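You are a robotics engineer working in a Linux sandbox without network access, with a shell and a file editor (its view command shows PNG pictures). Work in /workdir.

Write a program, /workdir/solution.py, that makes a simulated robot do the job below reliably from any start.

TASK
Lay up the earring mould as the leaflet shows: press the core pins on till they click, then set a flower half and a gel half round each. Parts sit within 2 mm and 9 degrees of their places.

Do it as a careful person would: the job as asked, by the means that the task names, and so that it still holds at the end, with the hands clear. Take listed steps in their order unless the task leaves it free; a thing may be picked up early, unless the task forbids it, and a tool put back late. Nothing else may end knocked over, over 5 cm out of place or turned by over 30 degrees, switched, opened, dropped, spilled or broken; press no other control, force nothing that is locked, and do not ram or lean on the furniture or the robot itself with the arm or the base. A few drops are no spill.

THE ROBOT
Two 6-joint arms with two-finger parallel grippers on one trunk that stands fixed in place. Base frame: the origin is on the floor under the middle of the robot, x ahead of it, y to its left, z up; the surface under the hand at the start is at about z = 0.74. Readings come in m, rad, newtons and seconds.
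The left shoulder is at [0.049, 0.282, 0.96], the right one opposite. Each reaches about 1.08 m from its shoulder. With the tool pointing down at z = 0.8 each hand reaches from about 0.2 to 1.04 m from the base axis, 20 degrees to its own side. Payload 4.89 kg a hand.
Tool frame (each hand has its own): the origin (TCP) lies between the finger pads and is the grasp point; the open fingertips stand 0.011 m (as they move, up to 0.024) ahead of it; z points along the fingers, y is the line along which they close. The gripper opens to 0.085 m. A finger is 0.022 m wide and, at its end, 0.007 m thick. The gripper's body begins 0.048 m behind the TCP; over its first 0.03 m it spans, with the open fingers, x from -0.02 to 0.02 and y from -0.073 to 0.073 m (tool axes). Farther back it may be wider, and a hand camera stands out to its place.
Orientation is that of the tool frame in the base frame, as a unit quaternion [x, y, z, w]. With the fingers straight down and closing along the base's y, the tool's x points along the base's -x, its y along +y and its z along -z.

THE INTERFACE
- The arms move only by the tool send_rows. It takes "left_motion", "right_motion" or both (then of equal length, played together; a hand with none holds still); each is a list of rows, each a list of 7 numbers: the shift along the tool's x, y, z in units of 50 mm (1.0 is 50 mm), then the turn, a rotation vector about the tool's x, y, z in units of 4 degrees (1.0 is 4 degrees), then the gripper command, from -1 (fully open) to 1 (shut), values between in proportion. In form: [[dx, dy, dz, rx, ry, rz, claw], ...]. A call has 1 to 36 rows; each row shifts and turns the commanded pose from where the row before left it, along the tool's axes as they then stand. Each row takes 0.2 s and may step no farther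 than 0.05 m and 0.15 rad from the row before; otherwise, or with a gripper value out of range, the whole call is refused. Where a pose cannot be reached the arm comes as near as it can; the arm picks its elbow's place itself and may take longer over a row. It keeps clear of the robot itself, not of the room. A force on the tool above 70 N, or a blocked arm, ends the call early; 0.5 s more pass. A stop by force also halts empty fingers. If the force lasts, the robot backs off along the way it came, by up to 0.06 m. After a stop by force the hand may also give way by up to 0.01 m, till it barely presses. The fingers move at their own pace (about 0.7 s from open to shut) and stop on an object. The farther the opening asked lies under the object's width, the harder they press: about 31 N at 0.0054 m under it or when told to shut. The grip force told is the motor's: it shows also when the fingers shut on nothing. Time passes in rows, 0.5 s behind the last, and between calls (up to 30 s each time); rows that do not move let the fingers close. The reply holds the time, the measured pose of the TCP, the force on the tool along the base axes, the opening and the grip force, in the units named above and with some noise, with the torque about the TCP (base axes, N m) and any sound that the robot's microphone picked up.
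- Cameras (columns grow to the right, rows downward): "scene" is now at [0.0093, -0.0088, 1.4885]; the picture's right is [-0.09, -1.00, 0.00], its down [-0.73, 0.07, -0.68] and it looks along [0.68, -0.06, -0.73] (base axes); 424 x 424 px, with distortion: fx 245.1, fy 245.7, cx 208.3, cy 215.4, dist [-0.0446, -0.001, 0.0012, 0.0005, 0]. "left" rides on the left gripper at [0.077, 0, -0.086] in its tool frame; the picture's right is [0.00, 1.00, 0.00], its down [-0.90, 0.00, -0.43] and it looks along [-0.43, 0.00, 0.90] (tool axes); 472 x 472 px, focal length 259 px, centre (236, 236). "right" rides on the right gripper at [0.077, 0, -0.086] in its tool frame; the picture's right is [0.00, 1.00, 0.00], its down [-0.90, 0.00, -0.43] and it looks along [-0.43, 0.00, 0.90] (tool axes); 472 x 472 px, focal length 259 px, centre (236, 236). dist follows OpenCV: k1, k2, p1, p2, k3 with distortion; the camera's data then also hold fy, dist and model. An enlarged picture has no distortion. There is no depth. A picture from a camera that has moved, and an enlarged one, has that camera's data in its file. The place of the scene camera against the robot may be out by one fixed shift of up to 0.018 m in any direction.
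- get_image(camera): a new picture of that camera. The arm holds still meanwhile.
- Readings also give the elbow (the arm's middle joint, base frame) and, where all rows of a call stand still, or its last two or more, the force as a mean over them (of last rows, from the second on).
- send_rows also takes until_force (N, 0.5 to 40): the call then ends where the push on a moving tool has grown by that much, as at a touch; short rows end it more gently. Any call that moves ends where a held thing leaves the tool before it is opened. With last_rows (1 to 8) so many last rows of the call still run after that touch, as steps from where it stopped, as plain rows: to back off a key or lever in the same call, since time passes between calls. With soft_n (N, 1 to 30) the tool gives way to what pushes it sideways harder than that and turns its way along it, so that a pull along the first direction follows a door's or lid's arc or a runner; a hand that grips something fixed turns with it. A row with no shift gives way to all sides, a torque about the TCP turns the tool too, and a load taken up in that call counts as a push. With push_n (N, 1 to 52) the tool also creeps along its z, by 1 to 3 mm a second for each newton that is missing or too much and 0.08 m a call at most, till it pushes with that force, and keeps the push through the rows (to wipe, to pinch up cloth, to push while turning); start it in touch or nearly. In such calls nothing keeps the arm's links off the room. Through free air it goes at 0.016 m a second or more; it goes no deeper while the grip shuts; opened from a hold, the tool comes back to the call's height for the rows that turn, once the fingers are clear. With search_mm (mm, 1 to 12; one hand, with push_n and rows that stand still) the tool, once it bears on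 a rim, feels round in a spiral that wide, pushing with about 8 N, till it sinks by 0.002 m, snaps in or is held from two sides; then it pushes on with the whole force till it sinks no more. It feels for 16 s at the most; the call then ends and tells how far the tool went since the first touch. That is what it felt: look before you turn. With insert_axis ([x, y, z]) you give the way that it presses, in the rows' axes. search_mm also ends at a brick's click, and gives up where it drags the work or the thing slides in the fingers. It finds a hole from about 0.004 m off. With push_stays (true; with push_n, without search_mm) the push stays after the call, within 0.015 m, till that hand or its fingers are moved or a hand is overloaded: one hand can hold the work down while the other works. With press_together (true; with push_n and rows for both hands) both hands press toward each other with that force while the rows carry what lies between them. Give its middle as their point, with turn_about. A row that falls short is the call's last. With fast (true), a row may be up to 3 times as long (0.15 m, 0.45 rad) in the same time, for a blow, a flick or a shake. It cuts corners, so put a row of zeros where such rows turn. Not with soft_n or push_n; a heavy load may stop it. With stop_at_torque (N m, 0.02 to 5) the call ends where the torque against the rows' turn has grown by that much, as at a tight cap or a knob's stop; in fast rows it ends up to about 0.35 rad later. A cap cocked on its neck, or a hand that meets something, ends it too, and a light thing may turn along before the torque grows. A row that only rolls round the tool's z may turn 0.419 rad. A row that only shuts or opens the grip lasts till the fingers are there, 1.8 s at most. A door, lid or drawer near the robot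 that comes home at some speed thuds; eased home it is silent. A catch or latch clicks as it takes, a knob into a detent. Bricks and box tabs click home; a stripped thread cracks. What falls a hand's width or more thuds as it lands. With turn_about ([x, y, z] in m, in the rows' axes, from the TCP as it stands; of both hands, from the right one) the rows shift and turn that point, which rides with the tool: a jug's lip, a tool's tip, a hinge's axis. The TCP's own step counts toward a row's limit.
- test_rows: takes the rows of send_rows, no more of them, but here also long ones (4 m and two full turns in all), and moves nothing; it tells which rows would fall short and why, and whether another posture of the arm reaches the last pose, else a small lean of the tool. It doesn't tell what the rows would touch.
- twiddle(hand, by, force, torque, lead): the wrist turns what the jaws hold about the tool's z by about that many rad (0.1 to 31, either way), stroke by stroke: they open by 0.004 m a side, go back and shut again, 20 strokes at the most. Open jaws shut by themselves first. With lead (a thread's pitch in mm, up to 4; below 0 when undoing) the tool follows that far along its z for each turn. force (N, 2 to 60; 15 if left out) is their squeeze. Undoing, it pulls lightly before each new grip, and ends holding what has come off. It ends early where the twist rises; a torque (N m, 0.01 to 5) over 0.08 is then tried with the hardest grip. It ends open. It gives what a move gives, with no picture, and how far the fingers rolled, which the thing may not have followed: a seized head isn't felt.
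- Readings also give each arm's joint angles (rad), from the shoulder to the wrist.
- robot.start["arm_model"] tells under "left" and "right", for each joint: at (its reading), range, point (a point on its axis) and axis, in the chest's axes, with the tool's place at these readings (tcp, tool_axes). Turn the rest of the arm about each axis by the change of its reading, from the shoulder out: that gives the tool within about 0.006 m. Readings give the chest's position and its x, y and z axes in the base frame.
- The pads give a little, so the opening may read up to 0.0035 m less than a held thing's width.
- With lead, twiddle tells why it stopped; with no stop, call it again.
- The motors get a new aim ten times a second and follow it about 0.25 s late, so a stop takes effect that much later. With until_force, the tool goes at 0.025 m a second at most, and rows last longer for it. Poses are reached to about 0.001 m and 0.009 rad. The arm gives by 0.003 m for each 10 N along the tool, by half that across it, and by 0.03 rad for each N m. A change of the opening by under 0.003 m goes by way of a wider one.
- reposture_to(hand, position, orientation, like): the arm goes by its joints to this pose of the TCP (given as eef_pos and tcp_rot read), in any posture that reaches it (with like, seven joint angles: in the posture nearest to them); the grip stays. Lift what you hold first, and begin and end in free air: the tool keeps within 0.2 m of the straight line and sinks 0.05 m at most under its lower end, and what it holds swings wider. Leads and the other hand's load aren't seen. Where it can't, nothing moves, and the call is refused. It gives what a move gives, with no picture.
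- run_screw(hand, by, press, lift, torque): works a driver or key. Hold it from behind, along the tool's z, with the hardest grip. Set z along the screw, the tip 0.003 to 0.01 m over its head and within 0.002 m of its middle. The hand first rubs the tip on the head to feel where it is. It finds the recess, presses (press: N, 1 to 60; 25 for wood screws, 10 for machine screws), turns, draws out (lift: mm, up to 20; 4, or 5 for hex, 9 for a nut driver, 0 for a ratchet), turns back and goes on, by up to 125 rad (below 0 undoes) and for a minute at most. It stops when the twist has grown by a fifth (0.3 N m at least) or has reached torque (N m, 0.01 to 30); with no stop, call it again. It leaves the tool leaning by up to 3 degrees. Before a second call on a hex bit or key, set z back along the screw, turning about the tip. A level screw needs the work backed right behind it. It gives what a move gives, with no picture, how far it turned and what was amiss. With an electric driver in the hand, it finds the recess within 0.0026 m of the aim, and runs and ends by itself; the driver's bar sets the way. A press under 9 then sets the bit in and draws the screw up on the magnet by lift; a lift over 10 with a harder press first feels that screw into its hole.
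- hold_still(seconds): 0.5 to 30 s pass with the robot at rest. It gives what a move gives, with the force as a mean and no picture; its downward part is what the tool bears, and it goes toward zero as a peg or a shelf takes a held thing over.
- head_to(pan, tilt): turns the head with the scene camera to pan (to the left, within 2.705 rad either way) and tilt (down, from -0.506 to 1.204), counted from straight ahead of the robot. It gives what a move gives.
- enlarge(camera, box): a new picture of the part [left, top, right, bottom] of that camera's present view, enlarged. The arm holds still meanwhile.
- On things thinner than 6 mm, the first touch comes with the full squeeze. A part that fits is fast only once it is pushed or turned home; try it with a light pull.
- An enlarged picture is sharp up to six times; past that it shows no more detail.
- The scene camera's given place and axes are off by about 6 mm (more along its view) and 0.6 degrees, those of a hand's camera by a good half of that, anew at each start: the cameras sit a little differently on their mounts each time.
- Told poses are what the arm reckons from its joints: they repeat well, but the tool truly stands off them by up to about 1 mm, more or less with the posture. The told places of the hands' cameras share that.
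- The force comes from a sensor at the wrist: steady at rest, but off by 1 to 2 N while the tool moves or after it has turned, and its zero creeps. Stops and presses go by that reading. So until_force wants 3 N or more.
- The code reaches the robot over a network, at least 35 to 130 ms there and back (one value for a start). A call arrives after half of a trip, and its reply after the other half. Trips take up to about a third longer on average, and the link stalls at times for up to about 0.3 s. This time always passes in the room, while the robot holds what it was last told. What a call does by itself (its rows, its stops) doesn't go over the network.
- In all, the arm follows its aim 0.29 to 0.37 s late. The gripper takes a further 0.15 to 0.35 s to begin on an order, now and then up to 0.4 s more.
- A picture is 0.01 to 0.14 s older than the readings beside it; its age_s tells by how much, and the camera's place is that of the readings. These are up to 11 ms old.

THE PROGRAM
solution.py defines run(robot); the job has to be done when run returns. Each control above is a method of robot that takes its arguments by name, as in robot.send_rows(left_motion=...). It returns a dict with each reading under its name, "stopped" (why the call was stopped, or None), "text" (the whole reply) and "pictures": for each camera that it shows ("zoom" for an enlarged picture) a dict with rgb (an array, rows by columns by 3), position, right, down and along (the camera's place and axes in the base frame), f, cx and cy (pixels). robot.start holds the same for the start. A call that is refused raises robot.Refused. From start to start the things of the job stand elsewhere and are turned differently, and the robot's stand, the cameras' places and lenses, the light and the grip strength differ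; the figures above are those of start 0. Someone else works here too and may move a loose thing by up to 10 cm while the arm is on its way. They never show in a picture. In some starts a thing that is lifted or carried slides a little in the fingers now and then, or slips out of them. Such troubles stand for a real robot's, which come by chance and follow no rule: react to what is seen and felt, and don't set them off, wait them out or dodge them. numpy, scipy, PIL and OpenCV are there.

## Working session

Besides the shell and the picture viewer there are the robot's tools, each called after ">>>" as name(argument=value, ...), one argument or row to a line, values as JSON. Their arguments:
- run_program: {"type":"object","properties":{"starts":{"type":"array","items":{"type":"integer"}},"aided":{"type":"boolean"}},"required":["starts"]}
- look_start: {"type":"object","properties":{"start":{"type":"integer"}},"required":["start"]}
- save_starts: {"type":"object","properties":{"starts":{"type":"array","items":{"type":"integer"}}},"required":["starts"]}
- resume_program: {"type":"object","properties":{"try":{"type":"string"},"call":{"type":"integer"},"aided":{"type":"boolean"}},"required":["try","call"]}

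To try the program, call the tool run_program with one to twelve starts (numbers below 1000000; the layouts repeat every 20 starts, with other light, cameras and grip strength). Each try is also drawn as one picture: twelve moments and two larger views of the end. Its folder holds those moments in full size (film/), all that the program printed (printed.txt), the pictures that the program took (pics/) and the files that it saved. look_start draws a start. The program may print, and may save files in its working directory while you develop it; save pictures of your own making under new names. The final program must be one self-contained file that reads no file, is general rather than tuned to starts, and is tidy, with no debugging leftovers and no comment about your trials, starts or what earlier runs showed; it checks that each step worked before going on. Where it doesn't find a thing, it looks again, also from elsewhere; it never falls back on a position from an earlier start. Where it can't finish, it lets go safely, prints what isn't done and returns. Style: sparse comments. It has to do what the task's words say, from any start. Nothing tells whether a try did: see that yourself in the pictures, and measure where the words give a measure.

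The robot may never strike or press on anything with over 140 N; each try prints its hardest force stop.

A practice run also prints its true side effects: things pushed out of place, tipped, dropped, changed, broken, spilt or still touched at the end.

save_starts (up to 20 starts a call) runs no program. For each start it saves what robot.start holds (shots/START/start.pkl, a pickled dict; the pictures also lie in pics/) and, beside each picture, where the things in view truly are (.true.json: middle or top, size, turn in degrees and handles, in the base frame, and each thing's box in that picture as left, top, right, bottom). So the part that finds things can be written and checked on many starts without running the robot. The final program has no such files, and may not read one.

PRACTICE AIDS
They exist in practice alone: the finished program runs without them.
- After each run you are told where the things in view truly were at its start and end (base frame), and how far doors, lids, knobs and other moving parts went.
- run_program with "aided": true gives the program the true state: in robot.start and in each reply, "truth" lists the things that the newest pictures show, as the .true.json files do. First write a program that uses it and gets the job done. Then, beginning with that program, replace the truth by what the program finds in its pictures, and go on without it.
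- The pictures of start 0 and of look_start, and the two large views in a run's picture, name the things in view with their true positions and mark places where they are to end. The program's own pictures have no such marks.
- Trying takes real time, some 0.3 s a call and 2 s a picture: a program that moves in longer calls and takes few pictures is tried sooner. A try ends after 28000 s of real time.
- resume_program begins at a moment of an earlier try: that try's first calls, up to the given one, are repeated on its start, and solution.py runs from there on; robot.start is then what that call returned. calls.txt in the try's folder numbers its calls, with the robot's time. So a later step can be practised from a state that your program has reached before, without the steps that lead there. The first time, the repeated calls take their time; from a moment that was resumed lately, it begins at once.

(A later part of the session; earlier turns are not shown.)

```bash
        return max(self.mould.to_base(grid([-0.21], np.linspace(-0.2, 0.3, 11)) + TABLE * UP), key=rating)

    def put_down(self, rot):
        """Set the held part down on the bare table, with the tool's axes as given."""
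        arm, spot = self.arm, self.free_spot()
        pos = np.r_[(spot - rot @ arm.held.middle)[:2], spot[2] + self.underside(rot)]
        self.carry(pos, rot)
        arm.move((pos + 12 * MM * UP, rot), step=0.015)
        self.check_hold()
        arm.lower(pos - 5 * MM * UP, force=3)
        self.note(None, squared(arm.tool.carry(arm.held)))
        self.let_go()

    def set_aside(self):
        """Put the held part down so that it is a step nearer to standing the right way up."""
        part = Thing("tool", np.zeros(3), down(0)).carry(self.arm.held)
        top = part.rot[:, 2] * (-1 if part.kind in GELS and part.tilt > 90 else 1)
        tilt, axis = angle_between(top, UP), np.cross(top, UP)
        axis = axis / np.linalg.norm(axis) if np.linalg.norm(axis) > 0.01 else np.array([0, 1, 0])
        if part.kind == "pin" and 35 < tilt < 150:
            yaw, lean = -bearing(top), 0
        elif part.kind == "flower" and tilt > 105:
            yaw, lean = wrap(180 - part.heading), max(tilt - 180, -30)
        else:
            yaw, lean = yaw_of(self.arm.rot), min(tilt, 32)
        lean = Rot.from_rotvec(np.radians(lean) * axis).as_matrix()
        self.put_down(turn("z", np.clip(yaw, -YAW_LIMIT, YAW_LIMIT)) @ lean @ down(0))

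    def swing_up(self, part):
        """Raise a lying pin or an overturned flower half, if it lies ready for that in the open."""
        if part.kind == "pin" and abs(part.tilt - 90) < 10:
            heading, nip, width = bearing(part.rot[:, 2]), part.to_base(14 * MM * UP), 11.2 * MM
        elif part.kind == "flower" and part.tilt > 170:
            heading, nip, width = wrap(part.heading + 180), part.to_base((3 * MM, 0, 0)), 35.4 * MM
        else:
            return False
        if abs(heading) > 40 or self.mould.to_own(part.middle)[0] > -0.18:
            return False
        rot = down(heading, 52)
        corner = np.r_[nip[:2], self.mould.pos[2] + TABLE + 0.7 * MM]
        self.take(part, Grip(corner + 11 * MM * rot[:, 0], rot, width, width + 10 * MM))
        self.put_down(down(heading, 52 - 90))
        return True

    # ------------------------------------------------------------ laying up

    def aim_at(self, step, cell):
        """Carry the part over its place and measure both; returns the tool's pose that seats it."""
        arm = self.arm

        def seating():
            place = self.place(step, cell)
            return arm.pose_for(replace(place, rot=np.eye(3)) if step == "pin" else place)

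        self.carry(*seating())
        self.track_mould(arm.look(self.place(step, cell).pos + 0.02 * arm.rot[:, 0], 0.17))
        part = arm.tool.carry(arm.held)
        seen = fit_held(arm.look(part.middle, 0.06), part, arm.rot)
        P('  held', part.kind, mm(arm.tool.relate(seen).pos - arm.held.pos), Rot.from_matrix(arm.tool.relate(seen).rot @ arm.held.rot.T).as_rotvec(degrees=True), round(seen.match, 2))  # DEV
        if seen.match > 0.5:
            arm.held = arm.tool.relate(seen)
        if seen.match <= 0.5 or seen.tilt > 15:
            raise Mishap(f"the {part.kind} part has slid in the fingers")
        return seating()

    def press_pin(self, cell):
        arm = self.arm
        pos, rot = self.aim_at("pin", cell)
        arm.move((pos + 12 * MM * UP, rot), step=10 * MM)
        self.check_hold()
        arm.lower(pos - 6 * MM * UP, force=8)
        self.check_hold()
        P('  press', mm(arm.pos - pos), arm.clicked)  # DEV
        if not arm.clicked:
            arm.move((arm.aim, rot), push_n=15, search_mm=4)
            self.check_hold()
            P('  search', mm(arm.pos - pos), arm.clicked)  # DEV
        if not arm.clicked:
            raise Mishap("the pin did not click")

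    def set_half(self, step, cell):
        """Lower the half beside the pin, slide its notch up to the pin and sink it into the cavity."""
        arm = self.arm
        pos, rot = self.aim_at(step, cell)
        aside = 3 * MM * self.place(step, cell).rot[:, 0]
        arm.move((np.r_[(pos + aside)[:2], arm.aim[2]], rot), (pos + aside + 11 * MM * UP, rot),
                 (pos + 9 * MM * UP, rot), step=6 * MM)
        self.check_hold()
        arm.lower(pos - MM * UP, force=3)
        P('  off', mm(arm.pos - pos))  # DEV

    def is_down(self, step, cell):
        """Pat the half with the fingertips astride the pin, and feel whether it is on the floor."""
        top = self.place(step, cell).to_base((9 * MM, 0, THICKNESS))
        rot = self.mould.rot @ down(np.copysign(90, yaw_of(self.arm.rot)))
        height = self.feel(top, rot, 17 * MM, 12 * MM) - top[2]
        P('  pat', mm(height))  # DEV
        return height < 1.2 * MM

    def is_seated(self, view, step, cell):
        place = self.place(step, cell)
        seen = refine([view], place, (MM, MM, 0), (0, 0, 4))
        turned = 0 if step == "pin" else abs(wrap(seen.heading - place.heading))
        P('  seat', step, cell, mm(seen.middle - place.middle)[:2], round(turned, 1), round(seen.match, 2), has_colour(view, seen))  # DEV
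        return (seen.match > 0.5 and apart(seen.middle, place.middle) < 1.5 * MM and turned < 6
                and has_colour(view, seen))

    def fill(self, step, cell, part):
        arm = self.arm
        part = self.locate(part)
        self.searches = 0
        if self.swing_up(part):
            return
        grip = self.plan_grip(part)
        self.take(part, grip)
        if not seatable(part, grip.rot) or apart(arm.root, self.place(step, cell).pos) > REACH:
            return self.set_aside()
        if step == "pin":
            self.press_pin(cell)
        else:
            self.set_half(step, cell)
        self.let_go()
        place = self.place(step, cell)
        if (step == "pin" or self.is_down(step, cell)) \
                and self.is_seated(arm.look(place.middle, 0.07), step, cell):
            self.done.add((step, cell))
        else:
            self.note(None, replace(place, sunk=0))
            raise Mishap(f"the {place.kind} part does not sit in its place")

    def choose(self, step, cells):
        """The part to take next, with the arm and the cell that suit it best."""
        def stretch(way):
            arm, part, cell = way
            place = self.place(step, cell).pos
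            far = max(apart(arm.root, part.middle), apart(arm.root, place), 0.86)
            return far + 0.02 * (arm is not self.arm) + 0.01 * apart(part.middle, place)

        def priority(way):
            arm, part, _ = way
            return (part is self.urgent, part.match > 0.65, part.tilt < 20,
                    arm is not self.nearest_arm(self.mould.pos), stretch(way))

        ways = [[(arm, part, cell) for arm in self.arms for cell in cells
                 if self.place(step, cell).kind == part.kind] for part in self.parts]
        return max((min(options, key=stretch) for options in ways if options), default=None, key=priority)

    def audit(self):
        """Look over the whole mould, and strike off what does not sit in its place."""
        self.use(self.nearest_arm(self.mould.pos))
        doubted = set(self.done)
        for yaw in (0, 90, -90):
            if doubted:
                self.hover(self.mould.pos - 0.02 * down(yaw)[:, 0], down(yaw), 0.085, 0.08)
                view = self.arm.look(self.mould.pos, 0.17)
                self.track_mould(view)
                doubted = {key for key in doubted if not self.is_seated(view, *key)}
        P('  audit', doubted)  # DEV
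        self.done -= doubted

    def advance(self):
        """Get one part nearer to its place."""
        if not self.head.mould:
            self.survey()
            self.pedestals = self.pedestals or [
                self.mould.to_own(part.middle) for part in self.parts if part.kind != "pin"]
        if not self.colours:
            self.use(self.nearest_arm(self.mould.pos))
            self.parts = [self.mould.carry(self.head.mould.relate(part)) for part in self.parts]
        step = self.undone()[0][0]
        cells = [cell for other, cell in self.undone() if other == step]
        way = self.choose(step, cells)
        if not way:
            return self.search({self.place(step, cell).kind for cell in cells})
        arm, part, cell = way
        self.use(arm)
        self.fill(step, cell, part)
        if all((step, cell) in self.done for cell in cells):
            self.audit()

    def clear_hand(self):
        if self.arm:
            with suppress(Mishap):
                if self.arm.held:
                    self.set_aside()
            self.let_go()

    def lay_up(self):
        for _ in range(TRIES):
            try:
                self.advance()
            except Mishap as mishap:
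                print(f"Trying again: {mishap}.")
                P('MISHAP', mishap)  # DEV
                self.clear_hand()
            if not self.undone():
                return
        raise Stuck("too many tries went wrong")


def run(robot):
    job = Job(robot)
    try:
        job.lay_up()
        print("The mould is laid up.")
    except (Stuck, robot.Refused) as reason:
        missing = ", ".join(f"{step} {cell + 1}" for step, cell in job.undone())
        print(f"Stopped: {reason}. Not done, by cavity: {missing}.")
    with suppress(Stuck, robot.Refused):
        job.clear_hand()
        for arm in job.arms:
            arm.park()
E
sed -i 's/^REACH, YAW_LIMIT = 0.91, 115/REACH, YAW_LIMIT = 0.91, 115\nTRIES = 45/' src/3_job.py
python - <<'E'
p='/workdir/src/9_dev.py';s=open(p).read()
s=s.replace("not l.startswith(('left', 'right', 'chest', 'head ', 'clock', 'truth'))]","not l.startswith(('left_', 'right_', 'left joints', 'right joints', 'chest', 'head ', 'clock', 'truth'))]").replace("l[:110]","l[:170]")
s=s.replace("'fit_held', 'fit_seated'):","'fit_held', 'confirm'):").replace("'is_seated', 'stand_up', 'put_down', 'search', 'settle', 'inspect'","'set_aside', 'search', 'measure'")
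s=s.replace("""        if isinstance(a[0], View):
            for l in LOG[::-1]:
                if l['pic'] is a[0].picture:
                    l['eye'], l['axes'], l['cast'] = a[0].eye, a[0].axes, a[0].cast""","""        for v in [x for x in (a[0] if isinstance(a[0], list) else a[:1]) if isinstance(x, View)]:
            for l in LOG[::-1]:
                if l['pic'] is v.picture:
                    if name == 'confirm': l['fits'] = sorted(l['fits'] * l.get('conf', 0) + [(t.kind, t.pos, t.rot, t.match) for t in things], key=lambda f: -f[3])[:1]; l['conf'] = 1; break""")
s=s.replace("(x.kind, x.pos, x.rot) if isinstance(x, Thing) else x for","(x.kind, x.pos, x.rot) if isinstance(x, Thing) else [(y.kind, y.pos, y.rot, 0, y.sunk) for y in x] if isinstance(x, list) else x for")
s=s.replace("real_run = run","""_look = Camera.look
def look(self, point, span):
    v = _look(self, point, span); LOG[-1].update(eye=v.eye, axes=v.axes, cast=v.cast, point=point, span=span, mould=self.mould and (self.mould.pos, self.mould.rot)); return v
Camera.look = look
import builtins, collections
SAID = collections.Counter()
def print(text): SAID[text[:150].replace('Trying again: ', '')] += 1
real_run = run""").replace("print(traceback.format_exc()[-700:])","builtins.print(traceback.format_exc()[-700:])").replace("    finally:\n","    finally:\n        builtins.print(dict(SAID))\n")
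open(p,'w').write(s)
E
./build.sh dev; cat > t9.py <<'E'
exec(open('dev.py').read())
import collections
for d in sorted(glob.glob('runs/011*'))[::3]:
    L=load(d);m=fits(L[2])[0];t=time.time();F=[]
    for l,y in zip(L[3:6],(0,.29,-.29)):
        v=view(l);F+=[p for k in KINDS for p in find_parts(v,k,m.to_base([0,y,0]),.24,[],False) if m.to_own(p.middle)[0]<.215]
    F=distinct(F);print(d,dict(collections.Counter(p.kind for p in F)),round(min(p.match for p in F),2),[round(p.tilt) for p in F if p.tilt>1],round(time.time()-t,1))
t=time.time();print(fit_mould(view(L[2]),m,6),time.time()-t)
L=load('runs/012_start0')
for i,k in((73,'green'),(74,'beige'),(75,'beige'),(75,'green'),(77,'green')):
    l=L[i];a=l['args'][0][1];t=time.time();print(i,find_parts(view(l),k,a[1],a[2]*1.2,[],True),round(time.time()-t,1))
for d in glob.glob('runs/012_start[02]'):
  for l in load(d):
    for n,a in l.get('args',[]):
        if n=='fit_held' and a[0][0] in GELS: f=fit_held(view(l),Thing(*a[0]),a[1]);print(mm(f.pos-a[0][1]),round(f.tilt),round(f.match,2),end='; ')
j=Job.__new__(Job);j.mould=m;j.parts=F;j.pedestals=[m.to_own(p.middle) for p in F if p.kind!='pin'];j.done=set();j.failed=[];print()
for p in F[:12]+F[-1:]:
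    t=time.time();g=j.plan_grip(p);print(p.kind,mm(m.to_own(p.middle)),mm(g.tips-p.middle),round(yaw_of(g.rot)),mm([g.width,g.gap]),round(g.cost,1),round(time.time()-t,2))
E
python t9.py
```

```text
1250 solution.py
runs/011_start0 {'pin': 6, 'pink': 2, 'green': 2, 'beige': 3, 'flower': 6} 0.57 [] 9.2
runs/011_start3 {'pin': 6, 'green': 2, 'beige': 2, 'pink': 2, 'flower': 6} 0.69 [] 9.6
runs/011_start6 {'pin': 6, 'green': 2, 'pink': 2, 'beige': 2, 'flower': 6} 0.7 [] 8.8
runs/011_start9 {'pin': 6, 'green': 2, 'pink': 2, 'beige': 2, 'flower': 6} 0.71 [] 9.1
mould@[567.4, -187.2, 766.0] h-0.6 t0.3 m0.69 0.7310061454772949
73 [green@[572.7, -203.6, 757.6] h-110.3 t36.9 m0.90] 2.0
74 [beige@[495.0, -180.3, 735.1] h-173.1 t69.0 m0.83, beige@[523.4, -212.8, 773.5] h-152.5 t90.0 m0.81] 5.3
75 [beige@[482.3, 40.3, 763.6] h-58.4 t71.4 m0.78, beige@[652.2, -42.8, 763.4] h-111.1 t70.2 m0.76, beige@[583.3, -166.6, 764.2] h36.4 t93.2 m0.75, beige@[537.2, 4.7, 763.3] h-30.5 t97.0 m0.75, beige@[700.5, -70.0, 763.5] h-109.3 t70.1 m0.62, beige@[517.0, -51.1, 763.7] h79.2 t93.7 m0.59] 12.0
75 [green@[572.4, -208.9, 761.8] h-98.6 t0.0 m0.88, green@[607.9, -88.1, 763.6] h179.4 t64.5 m0.67] 2.0
77 [green@[576.2, -207.6, 753.7] h-93.4 t0.0 m0.97] 0.1
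[-0.3, -0.3, -0.0] 0 0.9; [-0.3, 0.5, 0.0] 0 0.9; [1.3, 2.1, -1.3] 2 0.92; [1.3, 1.0, -1.7] 2 0.93; [1.3, 2.2, -1.5] 2 0.9; [-0.5, 0.1, -0.0] 0 0.9; [0.9, 0.7, 0.0] 0 0.85; [1.1, 0.5, -1.8] 1 0.91; [0.9, 0.1, 0.0] 0 0.89; [0.6, -1.4, -1.8] 2 0.96; [0.6, 0.0, -0.0] 0 0.85; [0.4, -0.5, -2.2] 2 0.93; [0.4, 1.2, -2.4] 2 0.91; [0.3, 1.3, -1.8] 1 0.91; 
pin [-145.9, -109.4, -1.2] [0.0, -0.0, -1.0] 0 [11.2, 21.2] -2.5 0.08
green [-64.6, -218.0, -0.4] [-0.0, -4.5, -1.3] -91 [34.7, 44.7] -2.5 0.19
green [-64.4, -148.0, -0.5] [-0.0, -4.5, -1.3] -91 [34.7, 44.7] -2.5 0.18
pin [76.2, 99.9, -0.1] [0.0, -0.0, -1.0] 0 [11.2, 21.2] -2.5 0.15
pink [70.9, -147.8, 0.2] [-0.0, -4.5, -1.3] -91 [34.7, 44.7] -2.5 0.24
pink [70.8, -217.7, 0.3] [-0.0, -4.5, -1.3] -90 [34.7, 44.7] -2.5 0.19
pin [118.7, 167.0, 0.5] [0.0, 0.0, -1.0] 0 [11.2, 21.2] -2.5 0.2
pin [54.8, -98.4, 0.2] [0.0, -0.0, -1.0] 0 [11.2, 21.2] -2.5 0.13
pin [100.0, 274.2, 0.2] [0.0, 0.0, -1.0] 0 [11.2, 21.2] -2.5 0.08
pin [166.7, -253.4, 0.4] [0.0, -0.0, -1.0] 0 [11.2, 21.2] -2.5 0.08
beige [3.1, -217.9, -0.2] [-0.0, -4.5, -1.3] -91 [34.7, 44.7] -2.5 0.24
beige [3.4, -148.0, -0.3] [-0.1, -4.5, -1.3] -91 [34.7, 44.7] -2.5 0.25
flower [70.7, 205.1, 0.4] [0.1, 7.0, -1.3] 89 [35.4, 45.4] -2.5 0.24
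```

```bash
cd /workdir && ls && cat build.sh && wc -l src/* && cat src/1_vision.py
```

```text
Ms.pkl
__pycache__
build.sh
dev.py
e6.py
lm.py
m.png
mont.py
old
pics
runs
shots
solution.py
src
start0
t1.py
t2.py
t3.py
t4.py
t5.py
t6.py
t7.py
t8.py
t9.py
#!/bin/bash
cd /workdir
if [ "$1" = dev ]; then cat src/[1-9]_*.py > solution.py; else cat src/[1-8]_*.py | grep -v '# DEV$' > solution.py; fi
python -m py_compile solution.py && wc -l solution.py
  480 src/1_vision.py
  131 src/2_arm.py
  565 src/3_job.py
   74 src/9_dev.py
 1250 total
"""Lay up the earring mould: six core pins, then the flower halves, then the gel halves."""
import re
from contextlib import suppress
from dataclasses import dataclass, replace
from functools import cached_property
from itertools import permutations, product

import cv2
import numpy as np
from scipy.optimize import least_squares
from scipy.spatial.transform import Rotation as Rot

MM = 0.001
UP = np.array([0.0, 0.0, 1.0])
TABLE_Z = 0.74
LENS_AT = np.array([0.077, 0.0, -0.086])
LENS_AXES = np.array([[0.0, -0.902, -0.431], [1.0, 0.0, 0.0], [0.0, -0.431, 0.902]])

# Mould frame: origin in the middle of its top face, x along its length, away from the robot.
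CELLS = np.array([[row, side, 0] for row in (-1, 0, 1) for side in (1, -1)])
CAVITIES, STUDS, DOTS = (CELLS * [52 * MM, y * MM, 0] for y in (26, 28.5, 54))
FLOOR, PEDESTAL, BOARD, TABLE = -4.5 * MM, -4 * MM, -12 * MM, -24 * MM

# Part frames: origin where the pin's axis meets the underside, z up, a half's x towards its arc.
PIN_RADIUS, PIN_LENGTH, SOCKET_RADIUS = 5.6 * MM, 23 * MM, 3.5 * MM
HALF_RADIUS, NOTCH_RADIUS, THICKNESS = 17.7 * MM, 5.9 * MM, 5.5 * MM
GELS = ("green", "pink", "beige")
HUES = {"green": 112.0, "pink": -12.0, "beige": 60.0, "pin": -150.0}
BLOSSOMS = ((4.8, -10.95, 20), (10.0, -2.5, -13), (15.6, 2.15, 0), (6.4, 12.0, -24))


def turn(axis, degrees):
    return Rot.from_euler(axis, degrees, degrees=True).as_matrix()


def wrap(degrees, period=360.0):
    return (degrees + period / 2) % period - period / 2


def bearing(vector):
    return float(np.degrees(np.arctan2(vector[1], vector[0])))


def angle_between(a, b):
    return float(np.degrees(np.arctan2(np.linalg.norm(np.cross(a, b)), a @ b)))


def apart(a, b):
    return float(np.hypot(*(a - b)[:2]))


@dataclass(eq=False)
class Thing:
    """A posed thing; match is how well it fits a picture, sunk how much of its foot is hidden."""
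    kind: str
    pos: np.ndarray
    rot: np.ndarray
    match: float = 0.0
    sunk: float = 0.0

    def to_base(self, points):
        return self.pos + np.asarray(points) @ self.rot.T

    def to_own(self, points):
        return (points - self.pos) @ self.rot

    def carry(self, thing):
        """A thing given in this one's frame, in the base frame."""
        return replace(thing, pos=self.to_base(thing.pos), rot=self.rot @ thing.rot)

    def relate(self, thing):
        """A thing given in the base frame, in this one's."""
        return replace(thing, pos=self.to_own(thing.pos), rot=self.rot.T @ thing.rot)

    @property
    def heading(self):
        return bearing(self.rot[:, 0])

    @property
    def middle(self):
        own = {"mould": (0, 0, 0), "pin": (0, 0, 11.5), "flower": (10, 0, 2.75)}
        return self.to_base(np.array(own.get(self.kind, (7.5, 0, 2.75))) * MM)

    @property
    def skin(self):
        return self.to_base(SKINS[self.kind])

    @property
    def tilt(self):
        return angle_between(self.rot[:, 2], UP)


# ---------------------------------------------------------------- edge models

def circle(centre, radius, angles):
    """Points and tangents of a level circle; angles is a count or a list of degrees."""
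    a = np.radians(np.arange(angles) * 360 / angles if np.isscalar(angles) else angles)
    out = np.stack([np.cos(a), np.sin(a), 0 * a], 1)
    return np.hstack([np.asarray(centre) + radius * out, out[:, [1, 0, 2]] * [-1, 1, 0]])


def line(start, end, count):
    start, end = np.asarray(start, float), np.asarray(end, float)
    along = (end - start) / np.linalg.norm(end - start)
    return np.hstack([np.linspace(start, end, count), np.tile(along, (count, 1))])


def facing(edges, eye, rise=0.0):
    """Which points of an anticlockwise outline lie on a wall that faces the eye."""
    normal = edges[:, [4, 3, 5]] * [1, -1, 0] + rise * UP
    return ((eye - edges[:, :3]) * normal).sum(1) > 0


def pin_edges(eye, sunk):
    foot = circle(sunk * UP, PIN_RADIUS, 36)
    shoulder = circle((0, 0, 20.5 * MM), PIN_RADIUS, 36)
    top = circle((0, 0, PIN_LENGTH), 4.2 * MM, 30)
    parts = [foot[facing(foot, eye) | (eye[2] < 0)],
             shoulder[facing(shoulder, eye) != facing(shoulder, eye, 0.6)],
             top[facing(top, eye, 0.6) | (eye[2] > PIN_LENGTH)]]
    if eye[2] < -0.3 * np.linalg.norm(eye):
        parts.append(circle((0, 0, 0), SOCKET_RADIUS, 16))
    across = np.hypot(*eye[:2])
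    if across > PIN_RADIUS:
        count = int(2 + 14 * across / np.linalg.norm(eye))
        graze = np.degrees(np.arccos(PIN_RADIUS / across))
        for at in circle((0, 0, 0), PIN_RADIUS, bearing(eye) + np.array([graze, -graze]))[:, :3]:
            parts.append(line(at + (sunk + MM) * UP, at + 19.5 * MM * UP, count))
            if across > 1.2 * abs(eye[2]):
                parts.append(line(at * 0.93 + 21.1 * MM * UP, at * 0.78 + 22.5 * MM * UP, 3))
    return np.vstack(parts)


def half_outline(kind):
    offset = 2.5 * MM if kind == "flower" else -2.5 * MM
    end = np.degrees(np.arccos((MM - offset) / HALF_RADIUS))
    return np.vstack([circle((offset, 0, 0), HALF_RADIUS, np.linspace(-end, end, 36)),
                      circle((0, 0, 0), NOTCH_RADIUS, np.linspace(-78, 78, 12)) * [1, 1, 1, -1, -1, 1],
                      line((0.1 * MM, 16.5 * MM, 0), (0.1 * MM, 7 * MM, 0), 8),
                      line((0.1 * MM, -7 * MM, 0), (0.1 * MM, -16.5 * MM, 0), 8)])


def half_edges(kind, eye, sunk):
    near, far = THICKNESS - 0.3 * MM, max(sunk, 0.3 * MM)
    if eye[2] < THICKNESS / 2:
        near, far = far, near
    outline, lift = OUTLINES[kind], np.r_[UP, 0, 0, 0]
    wall = facing(outline, eye)
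    parts = [outline[~wall] + near * lift, outline[wall] + far * lift]
    if kind == "flower" and abs(eye[2]) > 0.25 * np.linalg.norm(eye):
        parts += [outline[wall][::2] + near * lift, PETALS + near * lift]
    return np.vstack(parts)


OUTLINES = {kind: half_outline(kind) for kind in ("flower", *GELS)}
PETALS = np.vstack([circle(circle((x * MM, y * MM, 0), 1.9 * MM, [a])[0, :3], 1.5 * MM,
                           a + np.array([-60, 0, 60]))
                    for x, y, first in BLOSSOMS for a in first + 90 * np.arange(4)])
FACE = np.array([circle((-1.2 * MM, 0, THICKNESS / 2), r * MM, np.linspace(-70, 70, 15))[:, :3]
                 for r in (9.5, 11.7, 14)])
SPINE = line(4 * MM * UP, 19 * MM * UP, 9)[:, :3]
SKINS = {kind: np.vstack([outline[:, :3] + z * MM * UP for z in (0.2, 1.9, 3.6, 5.3)])
         for kind, outline in OUTLINES.items()}
SKINS["pin"] = np.vstack([circle(z * MM * UP, PIN_RADIUS if z < 21 else 4.2 * MM, 24)[:, :3]
                          for z in np.linspace(0, 23, 10)])
MOULD_EDGES = np.vstack([circle(dot, 4 * MM, 24) for dot in DOTS]
                        + [circle(cavity - 0.5 * MM * UP, 18 * MM, 24) for cavity in CAVITIES])


def visible_edges(thing, eye):
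    """Points and tangents, in the base frame, of the edges that show from the eye."""
    eye = thing.to_own(eye)
    if thing.kind == "mould":
        edges = MOULD_EDGES
    elif thing.kind == "pin":
        edges = pin_edges(eye, thing.sunk)
    else:
        edges = half_edges(thing.kind, eye, thing.sunk)
    return thing.to_base(edges[:, :3]), edges[:, 3:] @ thing.rot.T


# ---------------------------------------------------------------- pictures

def blur(image, sigma):
    return cv2.GaussianBlur(image, (0, 0), sigma)


def sample(image, pixels):
    pixels = pixels.astype(np.float32)
    return cv2.remap(image, pixels[..., 0], pixels[..., 1], cv2.INTER_LINEAR)


def hue_gap(tone, kind):
    return np.abs(wrap(np.degrees(np.arctan2(tone[..., 2], tone[..., 1])) - HUES[kind]))


class View:
    """A picture with its camera. mount corrects the told pose, in the camera's own axes."""

    def __init__(self, picture, mount, cast):
        self.picture, self.cast, self.f = picture, cast, picture["f"]
        told = np.array([picture["right"], picture["down"], picture["along"]]).T
        told = Rot.from_matrix(told).as_matrix()
        self.eye = picture["position"] + told @ mount[:3]
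        self.axes = told @ Rot.from_rotvec(mount[3:6]).as_matrix()
        self.centre = np.array([picture["cx"], picture["cy"]]) - 0.5

    def project(self, points):
        own = (points - self.eye) @ self.axes
        return self.centre + self.f * own[..., :2] / np.maximum(own[..., 2:], MM)

    def pixel_size(self, point):
        return max((point - self.eye) @ self.axes[:, 2], MM) / self.f

    def shows(self, pixels):
        return ((pixels > 1) & (pixels < np.array(self.tone.shape[1::-1]) - 2)).all(-1)

    @cached_property
    def tone(self):
        """Per pixel: log brightness, log red/green and log green/blue."""
        r, g, b = cv2.split(np.log(blur(np.float32(self.picture["rgb"]), 0.8) + 12))
        return np.dstack([(r + g + b) / 3, r - g, g - b]) - np.float32(self.cast)

    @cached_property
    def contrast(self):
        """Edge strength per pixel as a vector at twice the angle of the edge's normal."""
        gx, gy = (cv2.Sobel(self.tone * np.float32([1, 2, 2]), -1, d, 1 - d) / 8 for d in (1, 0))
        doubled = np.dstack([(gx * gx - gy * gy).sum(2), 2 * (gx * gy).sum(2)])
        return doubled / np.sqrt(np.linalg.norm(doubled, axis=2, keepdims=True) + 1e-9)

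    @cached_property
    def edges(self):
        """The same vectors, with all edges that stand out of the grain at about unit length."""
        strength = np.linalg.norm(self.contrast, axis=2, keepdims=True)
        grain = 0.006 + 2.5 * np.median(strength)
        return self.contrast * strength / (strength ** 2 + grain ** 2)

    def plan(self, centre, reach, cell=MM):
        """The picture laid flat on the level plane through centre: tones, places, where it shows."""
        steps = np.arange(-reach, reach, cell)
        x, y = np.meshgrid(steps, steps, indexing="ij")
        places = centre + np.dstack([x, y, 0 * x])
        pixels = self.project(places)
        smooth = blur(self.tone, max(0.1, 0.4 * cell / self.pixel_size(centre)))
        return sample(smooth, pixels), places, self.shows(pixels)

    def tone_at(self, points):
        return np.median(sample(self.tone, self.project(points)[None])[0], axis=0)

    def trace(self, thing):
        """A thing's edge points, their pixels, their normals and the normals' doubled angles."""
        points, tangents = visible_edges(thing, self.eye)
        pixels = self.project(points)
        du, dv = (self.project(points + 0.1 * MM * tangents) - pixels).T
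        a = np.arctan2(du, -dv)
        return points, pixels, np.c_[np.cos(a), np.sin(a)], np.c_[np.cos(2 * a), np.sin(2 * a)]

    def probe(self, thing, width, axes):
        """Per edge point: how it moves with the pose, how far off the picture's edge is, how clear."""
        points, pixels, normals, doubled = self.trace(thing)
        width = width / self.pixel_size(thing.middle)
        steps = np.linspace(-2.5, 2.5, 31)
        probes = pixels[:, None] + width * steps[:, None] * normals[:, None]
        pull = np.maximum((sample(self.contrast, probes) * doubled[:, None]).sum(2), 0)
        pull = (pull * np.exp(-steps ** 2 / 4)) ** 3
        offset = (pull @ steps) / (pull.sum(1) + 1e-12)
        clear = np.maximum((sample(self.edges, probes) * doubled[:, None]).sum(2), 0)
        moves = [*axes.T, *(np.cross(axis, points - thing.middle) for axis in axes.T)]
        slope = np.stack([((self.project(points + 1e-5 * move) - pixels) * normals).sum(1)
                          for move in moves], 1) / (1e-5 * width)
        return slope, offset, clear.max(1), clear[:, np.abs(steps) < 0.6].max(1)

    def cover(self, things):
        """Per pixel: 1 where one of these parts is."""
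        mask = np.zeros(self.tone.shape[:2], np.float32)
        for thing in things:
            if self.shows(self.project(thing.skin)).any():
                cv2.fillConvexPoly(mask, cv2.convexHull(np.int32(self.project(thing.skin).round())), 1)
        return cv2.dilate(mask, np.ones((5, 5)))


# ---------------------------------------------------------------- fitting

def attitudes(tilts, spins):
    """Rotations that lean z by each tilt towards all sides, with each spin about it."""
    return [turn("z", side) @ turn("y", tilt) @ turn("z", spin) for tilt in tilts
            for side in np.arange(0, 360, 360 / max(1, round(22 * np.sin(np.radians(tilt)))))
            for spin in spins]


SPINS = range(0, 360, 15)
RESTING = {"pin": attitudes((0, 90), [0]), "flower": attitudes((0, 180), SPINS),
           **dict.fromkeys(GELS, attitudes([0], SPINS))}
TUMBLED = {"pin": attitudes((20, 45, 70, 110, 135, 160, 180), [0]),
           "flower": attitudes((20, 42, 66, 90, 114, 138, 160), SPINS),
           **dict.fromkeys(GELS, attitudes((20, 42, 66, 90), SPINS))}


def best_of(things):
    return max(things, key=lambda thing: thing.match)


def refine(views, guess, shift_sd, turn_sd, axes=np.eye(3), reach=1.5 * MM):
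    """Pull the model's edges onto the pictures'; the sds say how far it may go along the axes."""
    sd = np.r_[np.ones(3) * shift_sd, np.radians(np.ones(3) * turn_sd)]
    thing, pivot, x = guess, guess.middle, np.zeros(6)
    finest = max(0.22 * MM, *(0.9 * view.pixel_size(pivot) for view in views))
    for width in np.r_[np.geomspace(max(reach, 1.5 * finest), finest, 11), [finest] * 4]:
        slope, offset, near, on = map(np.concatenate, zip(*(v.probe(thing, width, axes) for v in views)))
        slope, weight = slope * sd, near * np.exp(-offset ** 2 / 2)
        x += np.linalg.solve(slope.T * weight @ slope + np.eye(6), slope.T @ (weight * offset) - x)
        spin = Rot.from_rotvec(axes @ (x * sd)[3:]).as_matrix()
        thing = replace(guess, pos=pivot + axes @ (x * sd)[:3] + spin @ (guess.pos - pivot),
                        rot=spin @ guess.rot)
    return replace(thing, match=float(np.mean(on * np.exp(-offset ** 2 / 3))))


def grid(xs, ys):
    return np.stack(np.meshgrid(xs, ys, [0.0]), -1).reshape(-1, 3)


def best_guesses(view, guesses, reach, step, count):
    """Slide each guess over the picture and keep those whose edges agree with it best."""
    middle = guesses[0].middle
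    step = max(step, view.pixel_size(middle))
    field = blur(view.edges, 0.7 * step / view.pixel_size(middle))
    steps = np.arange(-round(reach / step), round(reach / step) + 1) * step
    shifts = grid(steps, steps)
    slides = view.project(middle + shifts) - view.project(middle)
    scored = []
    for guess in guesses:
        _, pixels, _, doubled = view.trace(guess)
        score = sample(field, slides[:, None] + pixels).reshape(len(shifts), -1) @ doubled.ravel()
        scored.append(replace(guess, pos=guess.pos + shifts[score.argmax()], match=score.max() / len(pixels)))
    return sorted(scored, key=lambda thing: -thing.match)[:count]


def centred(kind, middle, rot):
    return Thing(kind, middle - Thing(kind, np.zeros(3), rot).middle, rot)


def squared(part):
    """The part turned the shortest way onto a face, or onto its side."""
    axis = np.cross(UP, part.rot[:, 2])
    spin = Rot.from_rotvec(-np.radians(wrap(part.tilt, 90)) * axis / (np.linalg.norm(axis) + 1e-12))
    return centred(part.kind, part.middle, spin.as_matrix() @ part.rot)


def polish(views, guess):
    """The best fit near the guess; a part counts as resting square unless it plainly leans."""
    close = views[0].pixel_size(guess.middle) < 0.4 * MM
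    shift_sd = (0.02, 0.02, 0.02 if close else MM)
    free = refine(views, guess, shift_sd, (10, 10, 20) if close else (2, 2, 20))
    square = refine(views, squared(free), shift_sd, (0, 0, 20))
    return square if square.match > free.match - 0.04 else replace(free, match=free.match - 0.04)


def has_colour(view, thing):
    """Pins and gel halves are plain in their colour, flower halves mottled."""
    spots = thing.to_base(SPINE[None] if thing.kind == "pin" else FACE)
    tones = sample(view.tone, view.project(spots))
    mottled = np.abs(np.diff(tones[..., 1] - tones[..., 2])).mean() > 0.05
    if thing.kind == "flower":
        return mottled
    right = (hue_gap(tones, thing.kind) < 28) & (np.hypot(tones[..., 1], tones[..., 2]) > 0.07)
    return right.mean() > 0.4 and (thing.kind == "pin" or not mottled)


def likeness(tone, kind):
    bright, red, yellow = cv2.split(tone)
    vivid = np.hypot(red, yellow)
    if kind in ("flower", "pink"):
        return np.clip((red - yellow - 0.03) / 0.12, 0, 1) * (red > 0.08)
    like = (hue_gap(tone, kind) < 30) & (vivid > (0.1 if kind == "beige" else 0.18))
    if kind == "beige":
        around = cv2.medianBlur(np.uint8(np.clip(tone * [40, 200, 200], 0, 255)), 51) / [40, 200, 200]
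        over = bright - around[..., 0]
        like &= (over > 0.3) | ((around[..., 1:].sum(2) < 0.2) & (over > -0.4))
    return np.float32(like)


def peaks(image, size, least, count):
    found = np.argwhere((image == cv2.dilate(image, np.ones((size, size)))) & (image > least))
    return sorted(map(tuple, found), key=lambda at: -image[at])[:count]


def coincide(a, b):
    return (a.kind == "pin") == (b.kind == "pin") and apart(a.middle, b.middle) < 9 * MM


def distinct(things):
    kept = []
    for thing in sorted(things, key=lambda thing: -thing.match):
        if not any(coincide(thing, other) for other in kept):
            kept.append(thing)
    return kept


def find_parts(view, kind, centre, reach, known, tumbled):
    """The parts of a kind within reach of centre, but for the known ones."""
    def fits(middle, rots, count):
        guesses = best_guesses(view, [centred(kind, middle, rot) for rot in rots], 9 * MM, 1.3 * MM, count)
        return [part for part in (polish([view], guess) for guess in guesses) if part.match > 0.56
                and has_colour(view, part) and not any(coincide(part, other) for other in known)]

    tone, places, shown = view.plan(centre, reach)
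    like = np.float32(likeness(tone, kind) * shown * (1 - sample(view.cover(known), view.project(places))))
    size = 4 if kind == "pin" else 6
    found = []
    for at in peaks(blur(like, size) - blur(like, 3 * size), 13, 0.05 if kind == "flower" else 0.13, 14):
        parts = fits(places[at], RESTING[kind], 4)
        if tumbled and not any(part.match > 0.85 for part in parts):
            parts += fits(places[at], TUMBLED[kind], 10)
        found += [best_of(parts)] if parts else []
    return distinct(found)


def confirm(views, part):
    """A part's pose from two sides, trying the poses that look alike in the first view."""
    ray = (part.middle - views[0].eye) / np.linalg.norm(part.middle - views[0].eye)
    mirrored = (np.eye(3) - 2 * np.outer(ray, ray)) @ part.rot @ np.diag([1, 1, -1])
    rots = [rot @ turn("x", flip) for rot in (part.rot, mirrored) for flip in (0, 180)]
    return best_of([polish(views, centred(part.kind, part.middle + depth * MM * ray, rot))
                    for rot in rots for depth in range(-9, 10, 3)])


def fit_held(view, part, tool_axes):
    """A part in the fingers: at the height where it was gripped, unless it has plainly slid."""
    still = best_of([refine([view], part, (2 * MM, 0.3 * MM, 0), (0, 0, 4), tool_axes, reach * MM)
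                     for reach in (1.5, 3)])
    slid = best_of([refine([view], part, (5 * MM, 0.3 * MM, 5 * MM), (3, 12, 5), tool_axes, reach * MM)
                    for reach in (1.5, 3, 5)])
    return still if still.match > slid.match - 0.06 else slid


def mould_guesses(view):
    """Pale patches of the mould's size that have something darker or browner on all four sides."""
    cell = 5 * MM
    tone, places, shown = view.plan(np.array([0.7, 0, TABLE_Z - TABLE]), 0.6, cell)
    pale = np.float32(np.where(shown, tone[..., 0] - 2 * np.hypot(tone[..., 1], tone[..., 2]), 5))
    x, y = np.mgrid[-28:29, -28:29] * cell
    scores, headings = [], range(-90, 90, 10)
    for heading in headings:
        u, v, _ = np.moveaxis(np.dstack([x, y, 0 * x]) @ turn("z", heading), 2, 0)
        inside = (abs(u) < 0.08) & (abs(v) < 0.06)
        sides = [(abs(u - s * 0.105) < 0.014) & (abs(v) < 0.06) for s in (1, -1)]
        sides += [(abs(v - s * 0.085) < 0.014) & (abs(u) < 0.08) for s in (1, -1)]
        steps = [cv2.filter2D(pale, -1, inside / inside.sum() - side / side.sum()) for side in sides]
        scores.append(np.min(steps, axis=0) + np.mean(steps, axis=0))
    best, which = np.max(scores, axis=0) * shown, np.argmax(scores, axis=0)
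    return [Thing("mould", places[at], turn("z", headings[which[at]])) for at in peaks(best, 21, 0.3, 3)]


def fit_mould(view, guess, slack):
    """The mould's pose near the guess, which may be turned by up to slack degrees."""
    guesses = [replace(guess, pos=guess.pos + dz * MM * UP, rot=turn("z", a) @ guess.rot)
               for a in range(-slack, slack + 1, 2) for dz in range(-24, 25, 6)]
    return best_of([refine([view], thing, 0.02, (0.7, 0.7, 3), reach=3 * MM)
                    for thing in best_guesses(view, guesses, 50 * MM, 2.5 * MM, 4)])


def dot_tones(view, mould):
    """The colour of each dot against the white round it, and that white."""
    white = np.array([view.tone_at(mould.to_base(circle(dot, 6.5 * MM, 16)[:, :3])) for dot in DOTS])
    dots = np.array([view.tone_at(mould.to_base(circle(dot, 1.5 * MM, 8)[:, :3])) for dot in DOTS])
    return dots - white, white


def find_dot(view, spot):
    """The middle of the coloured dot near spot, or NaN if it does not show whole."""
    cell = 0.2 * MM
    for _ in range(3):
        tone, places, shown = view.plan(spot, 7 * MM, cell)
        radius = np.linalg.norm(places - spot, axis=2) / MM
        white = np.median(tone[(radius > 6) & (radius < 7)], axis=0)
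        colour = np.linalg.norm((tone - white)[..., 1:], axis=2) * (radius < 7)
        dot = places[colour >= np.percentile(colour, 88) / 2]
        spot = dot.mean(0)
    whole = abs(np.sqrt(len(dot) / np.pi) * cell - 4 * MM) < 0.3 * MM and dot.std(0).max() < 2.2 * MM
    return spot if whole and shown.all() else np.full(3, np.nan)
```

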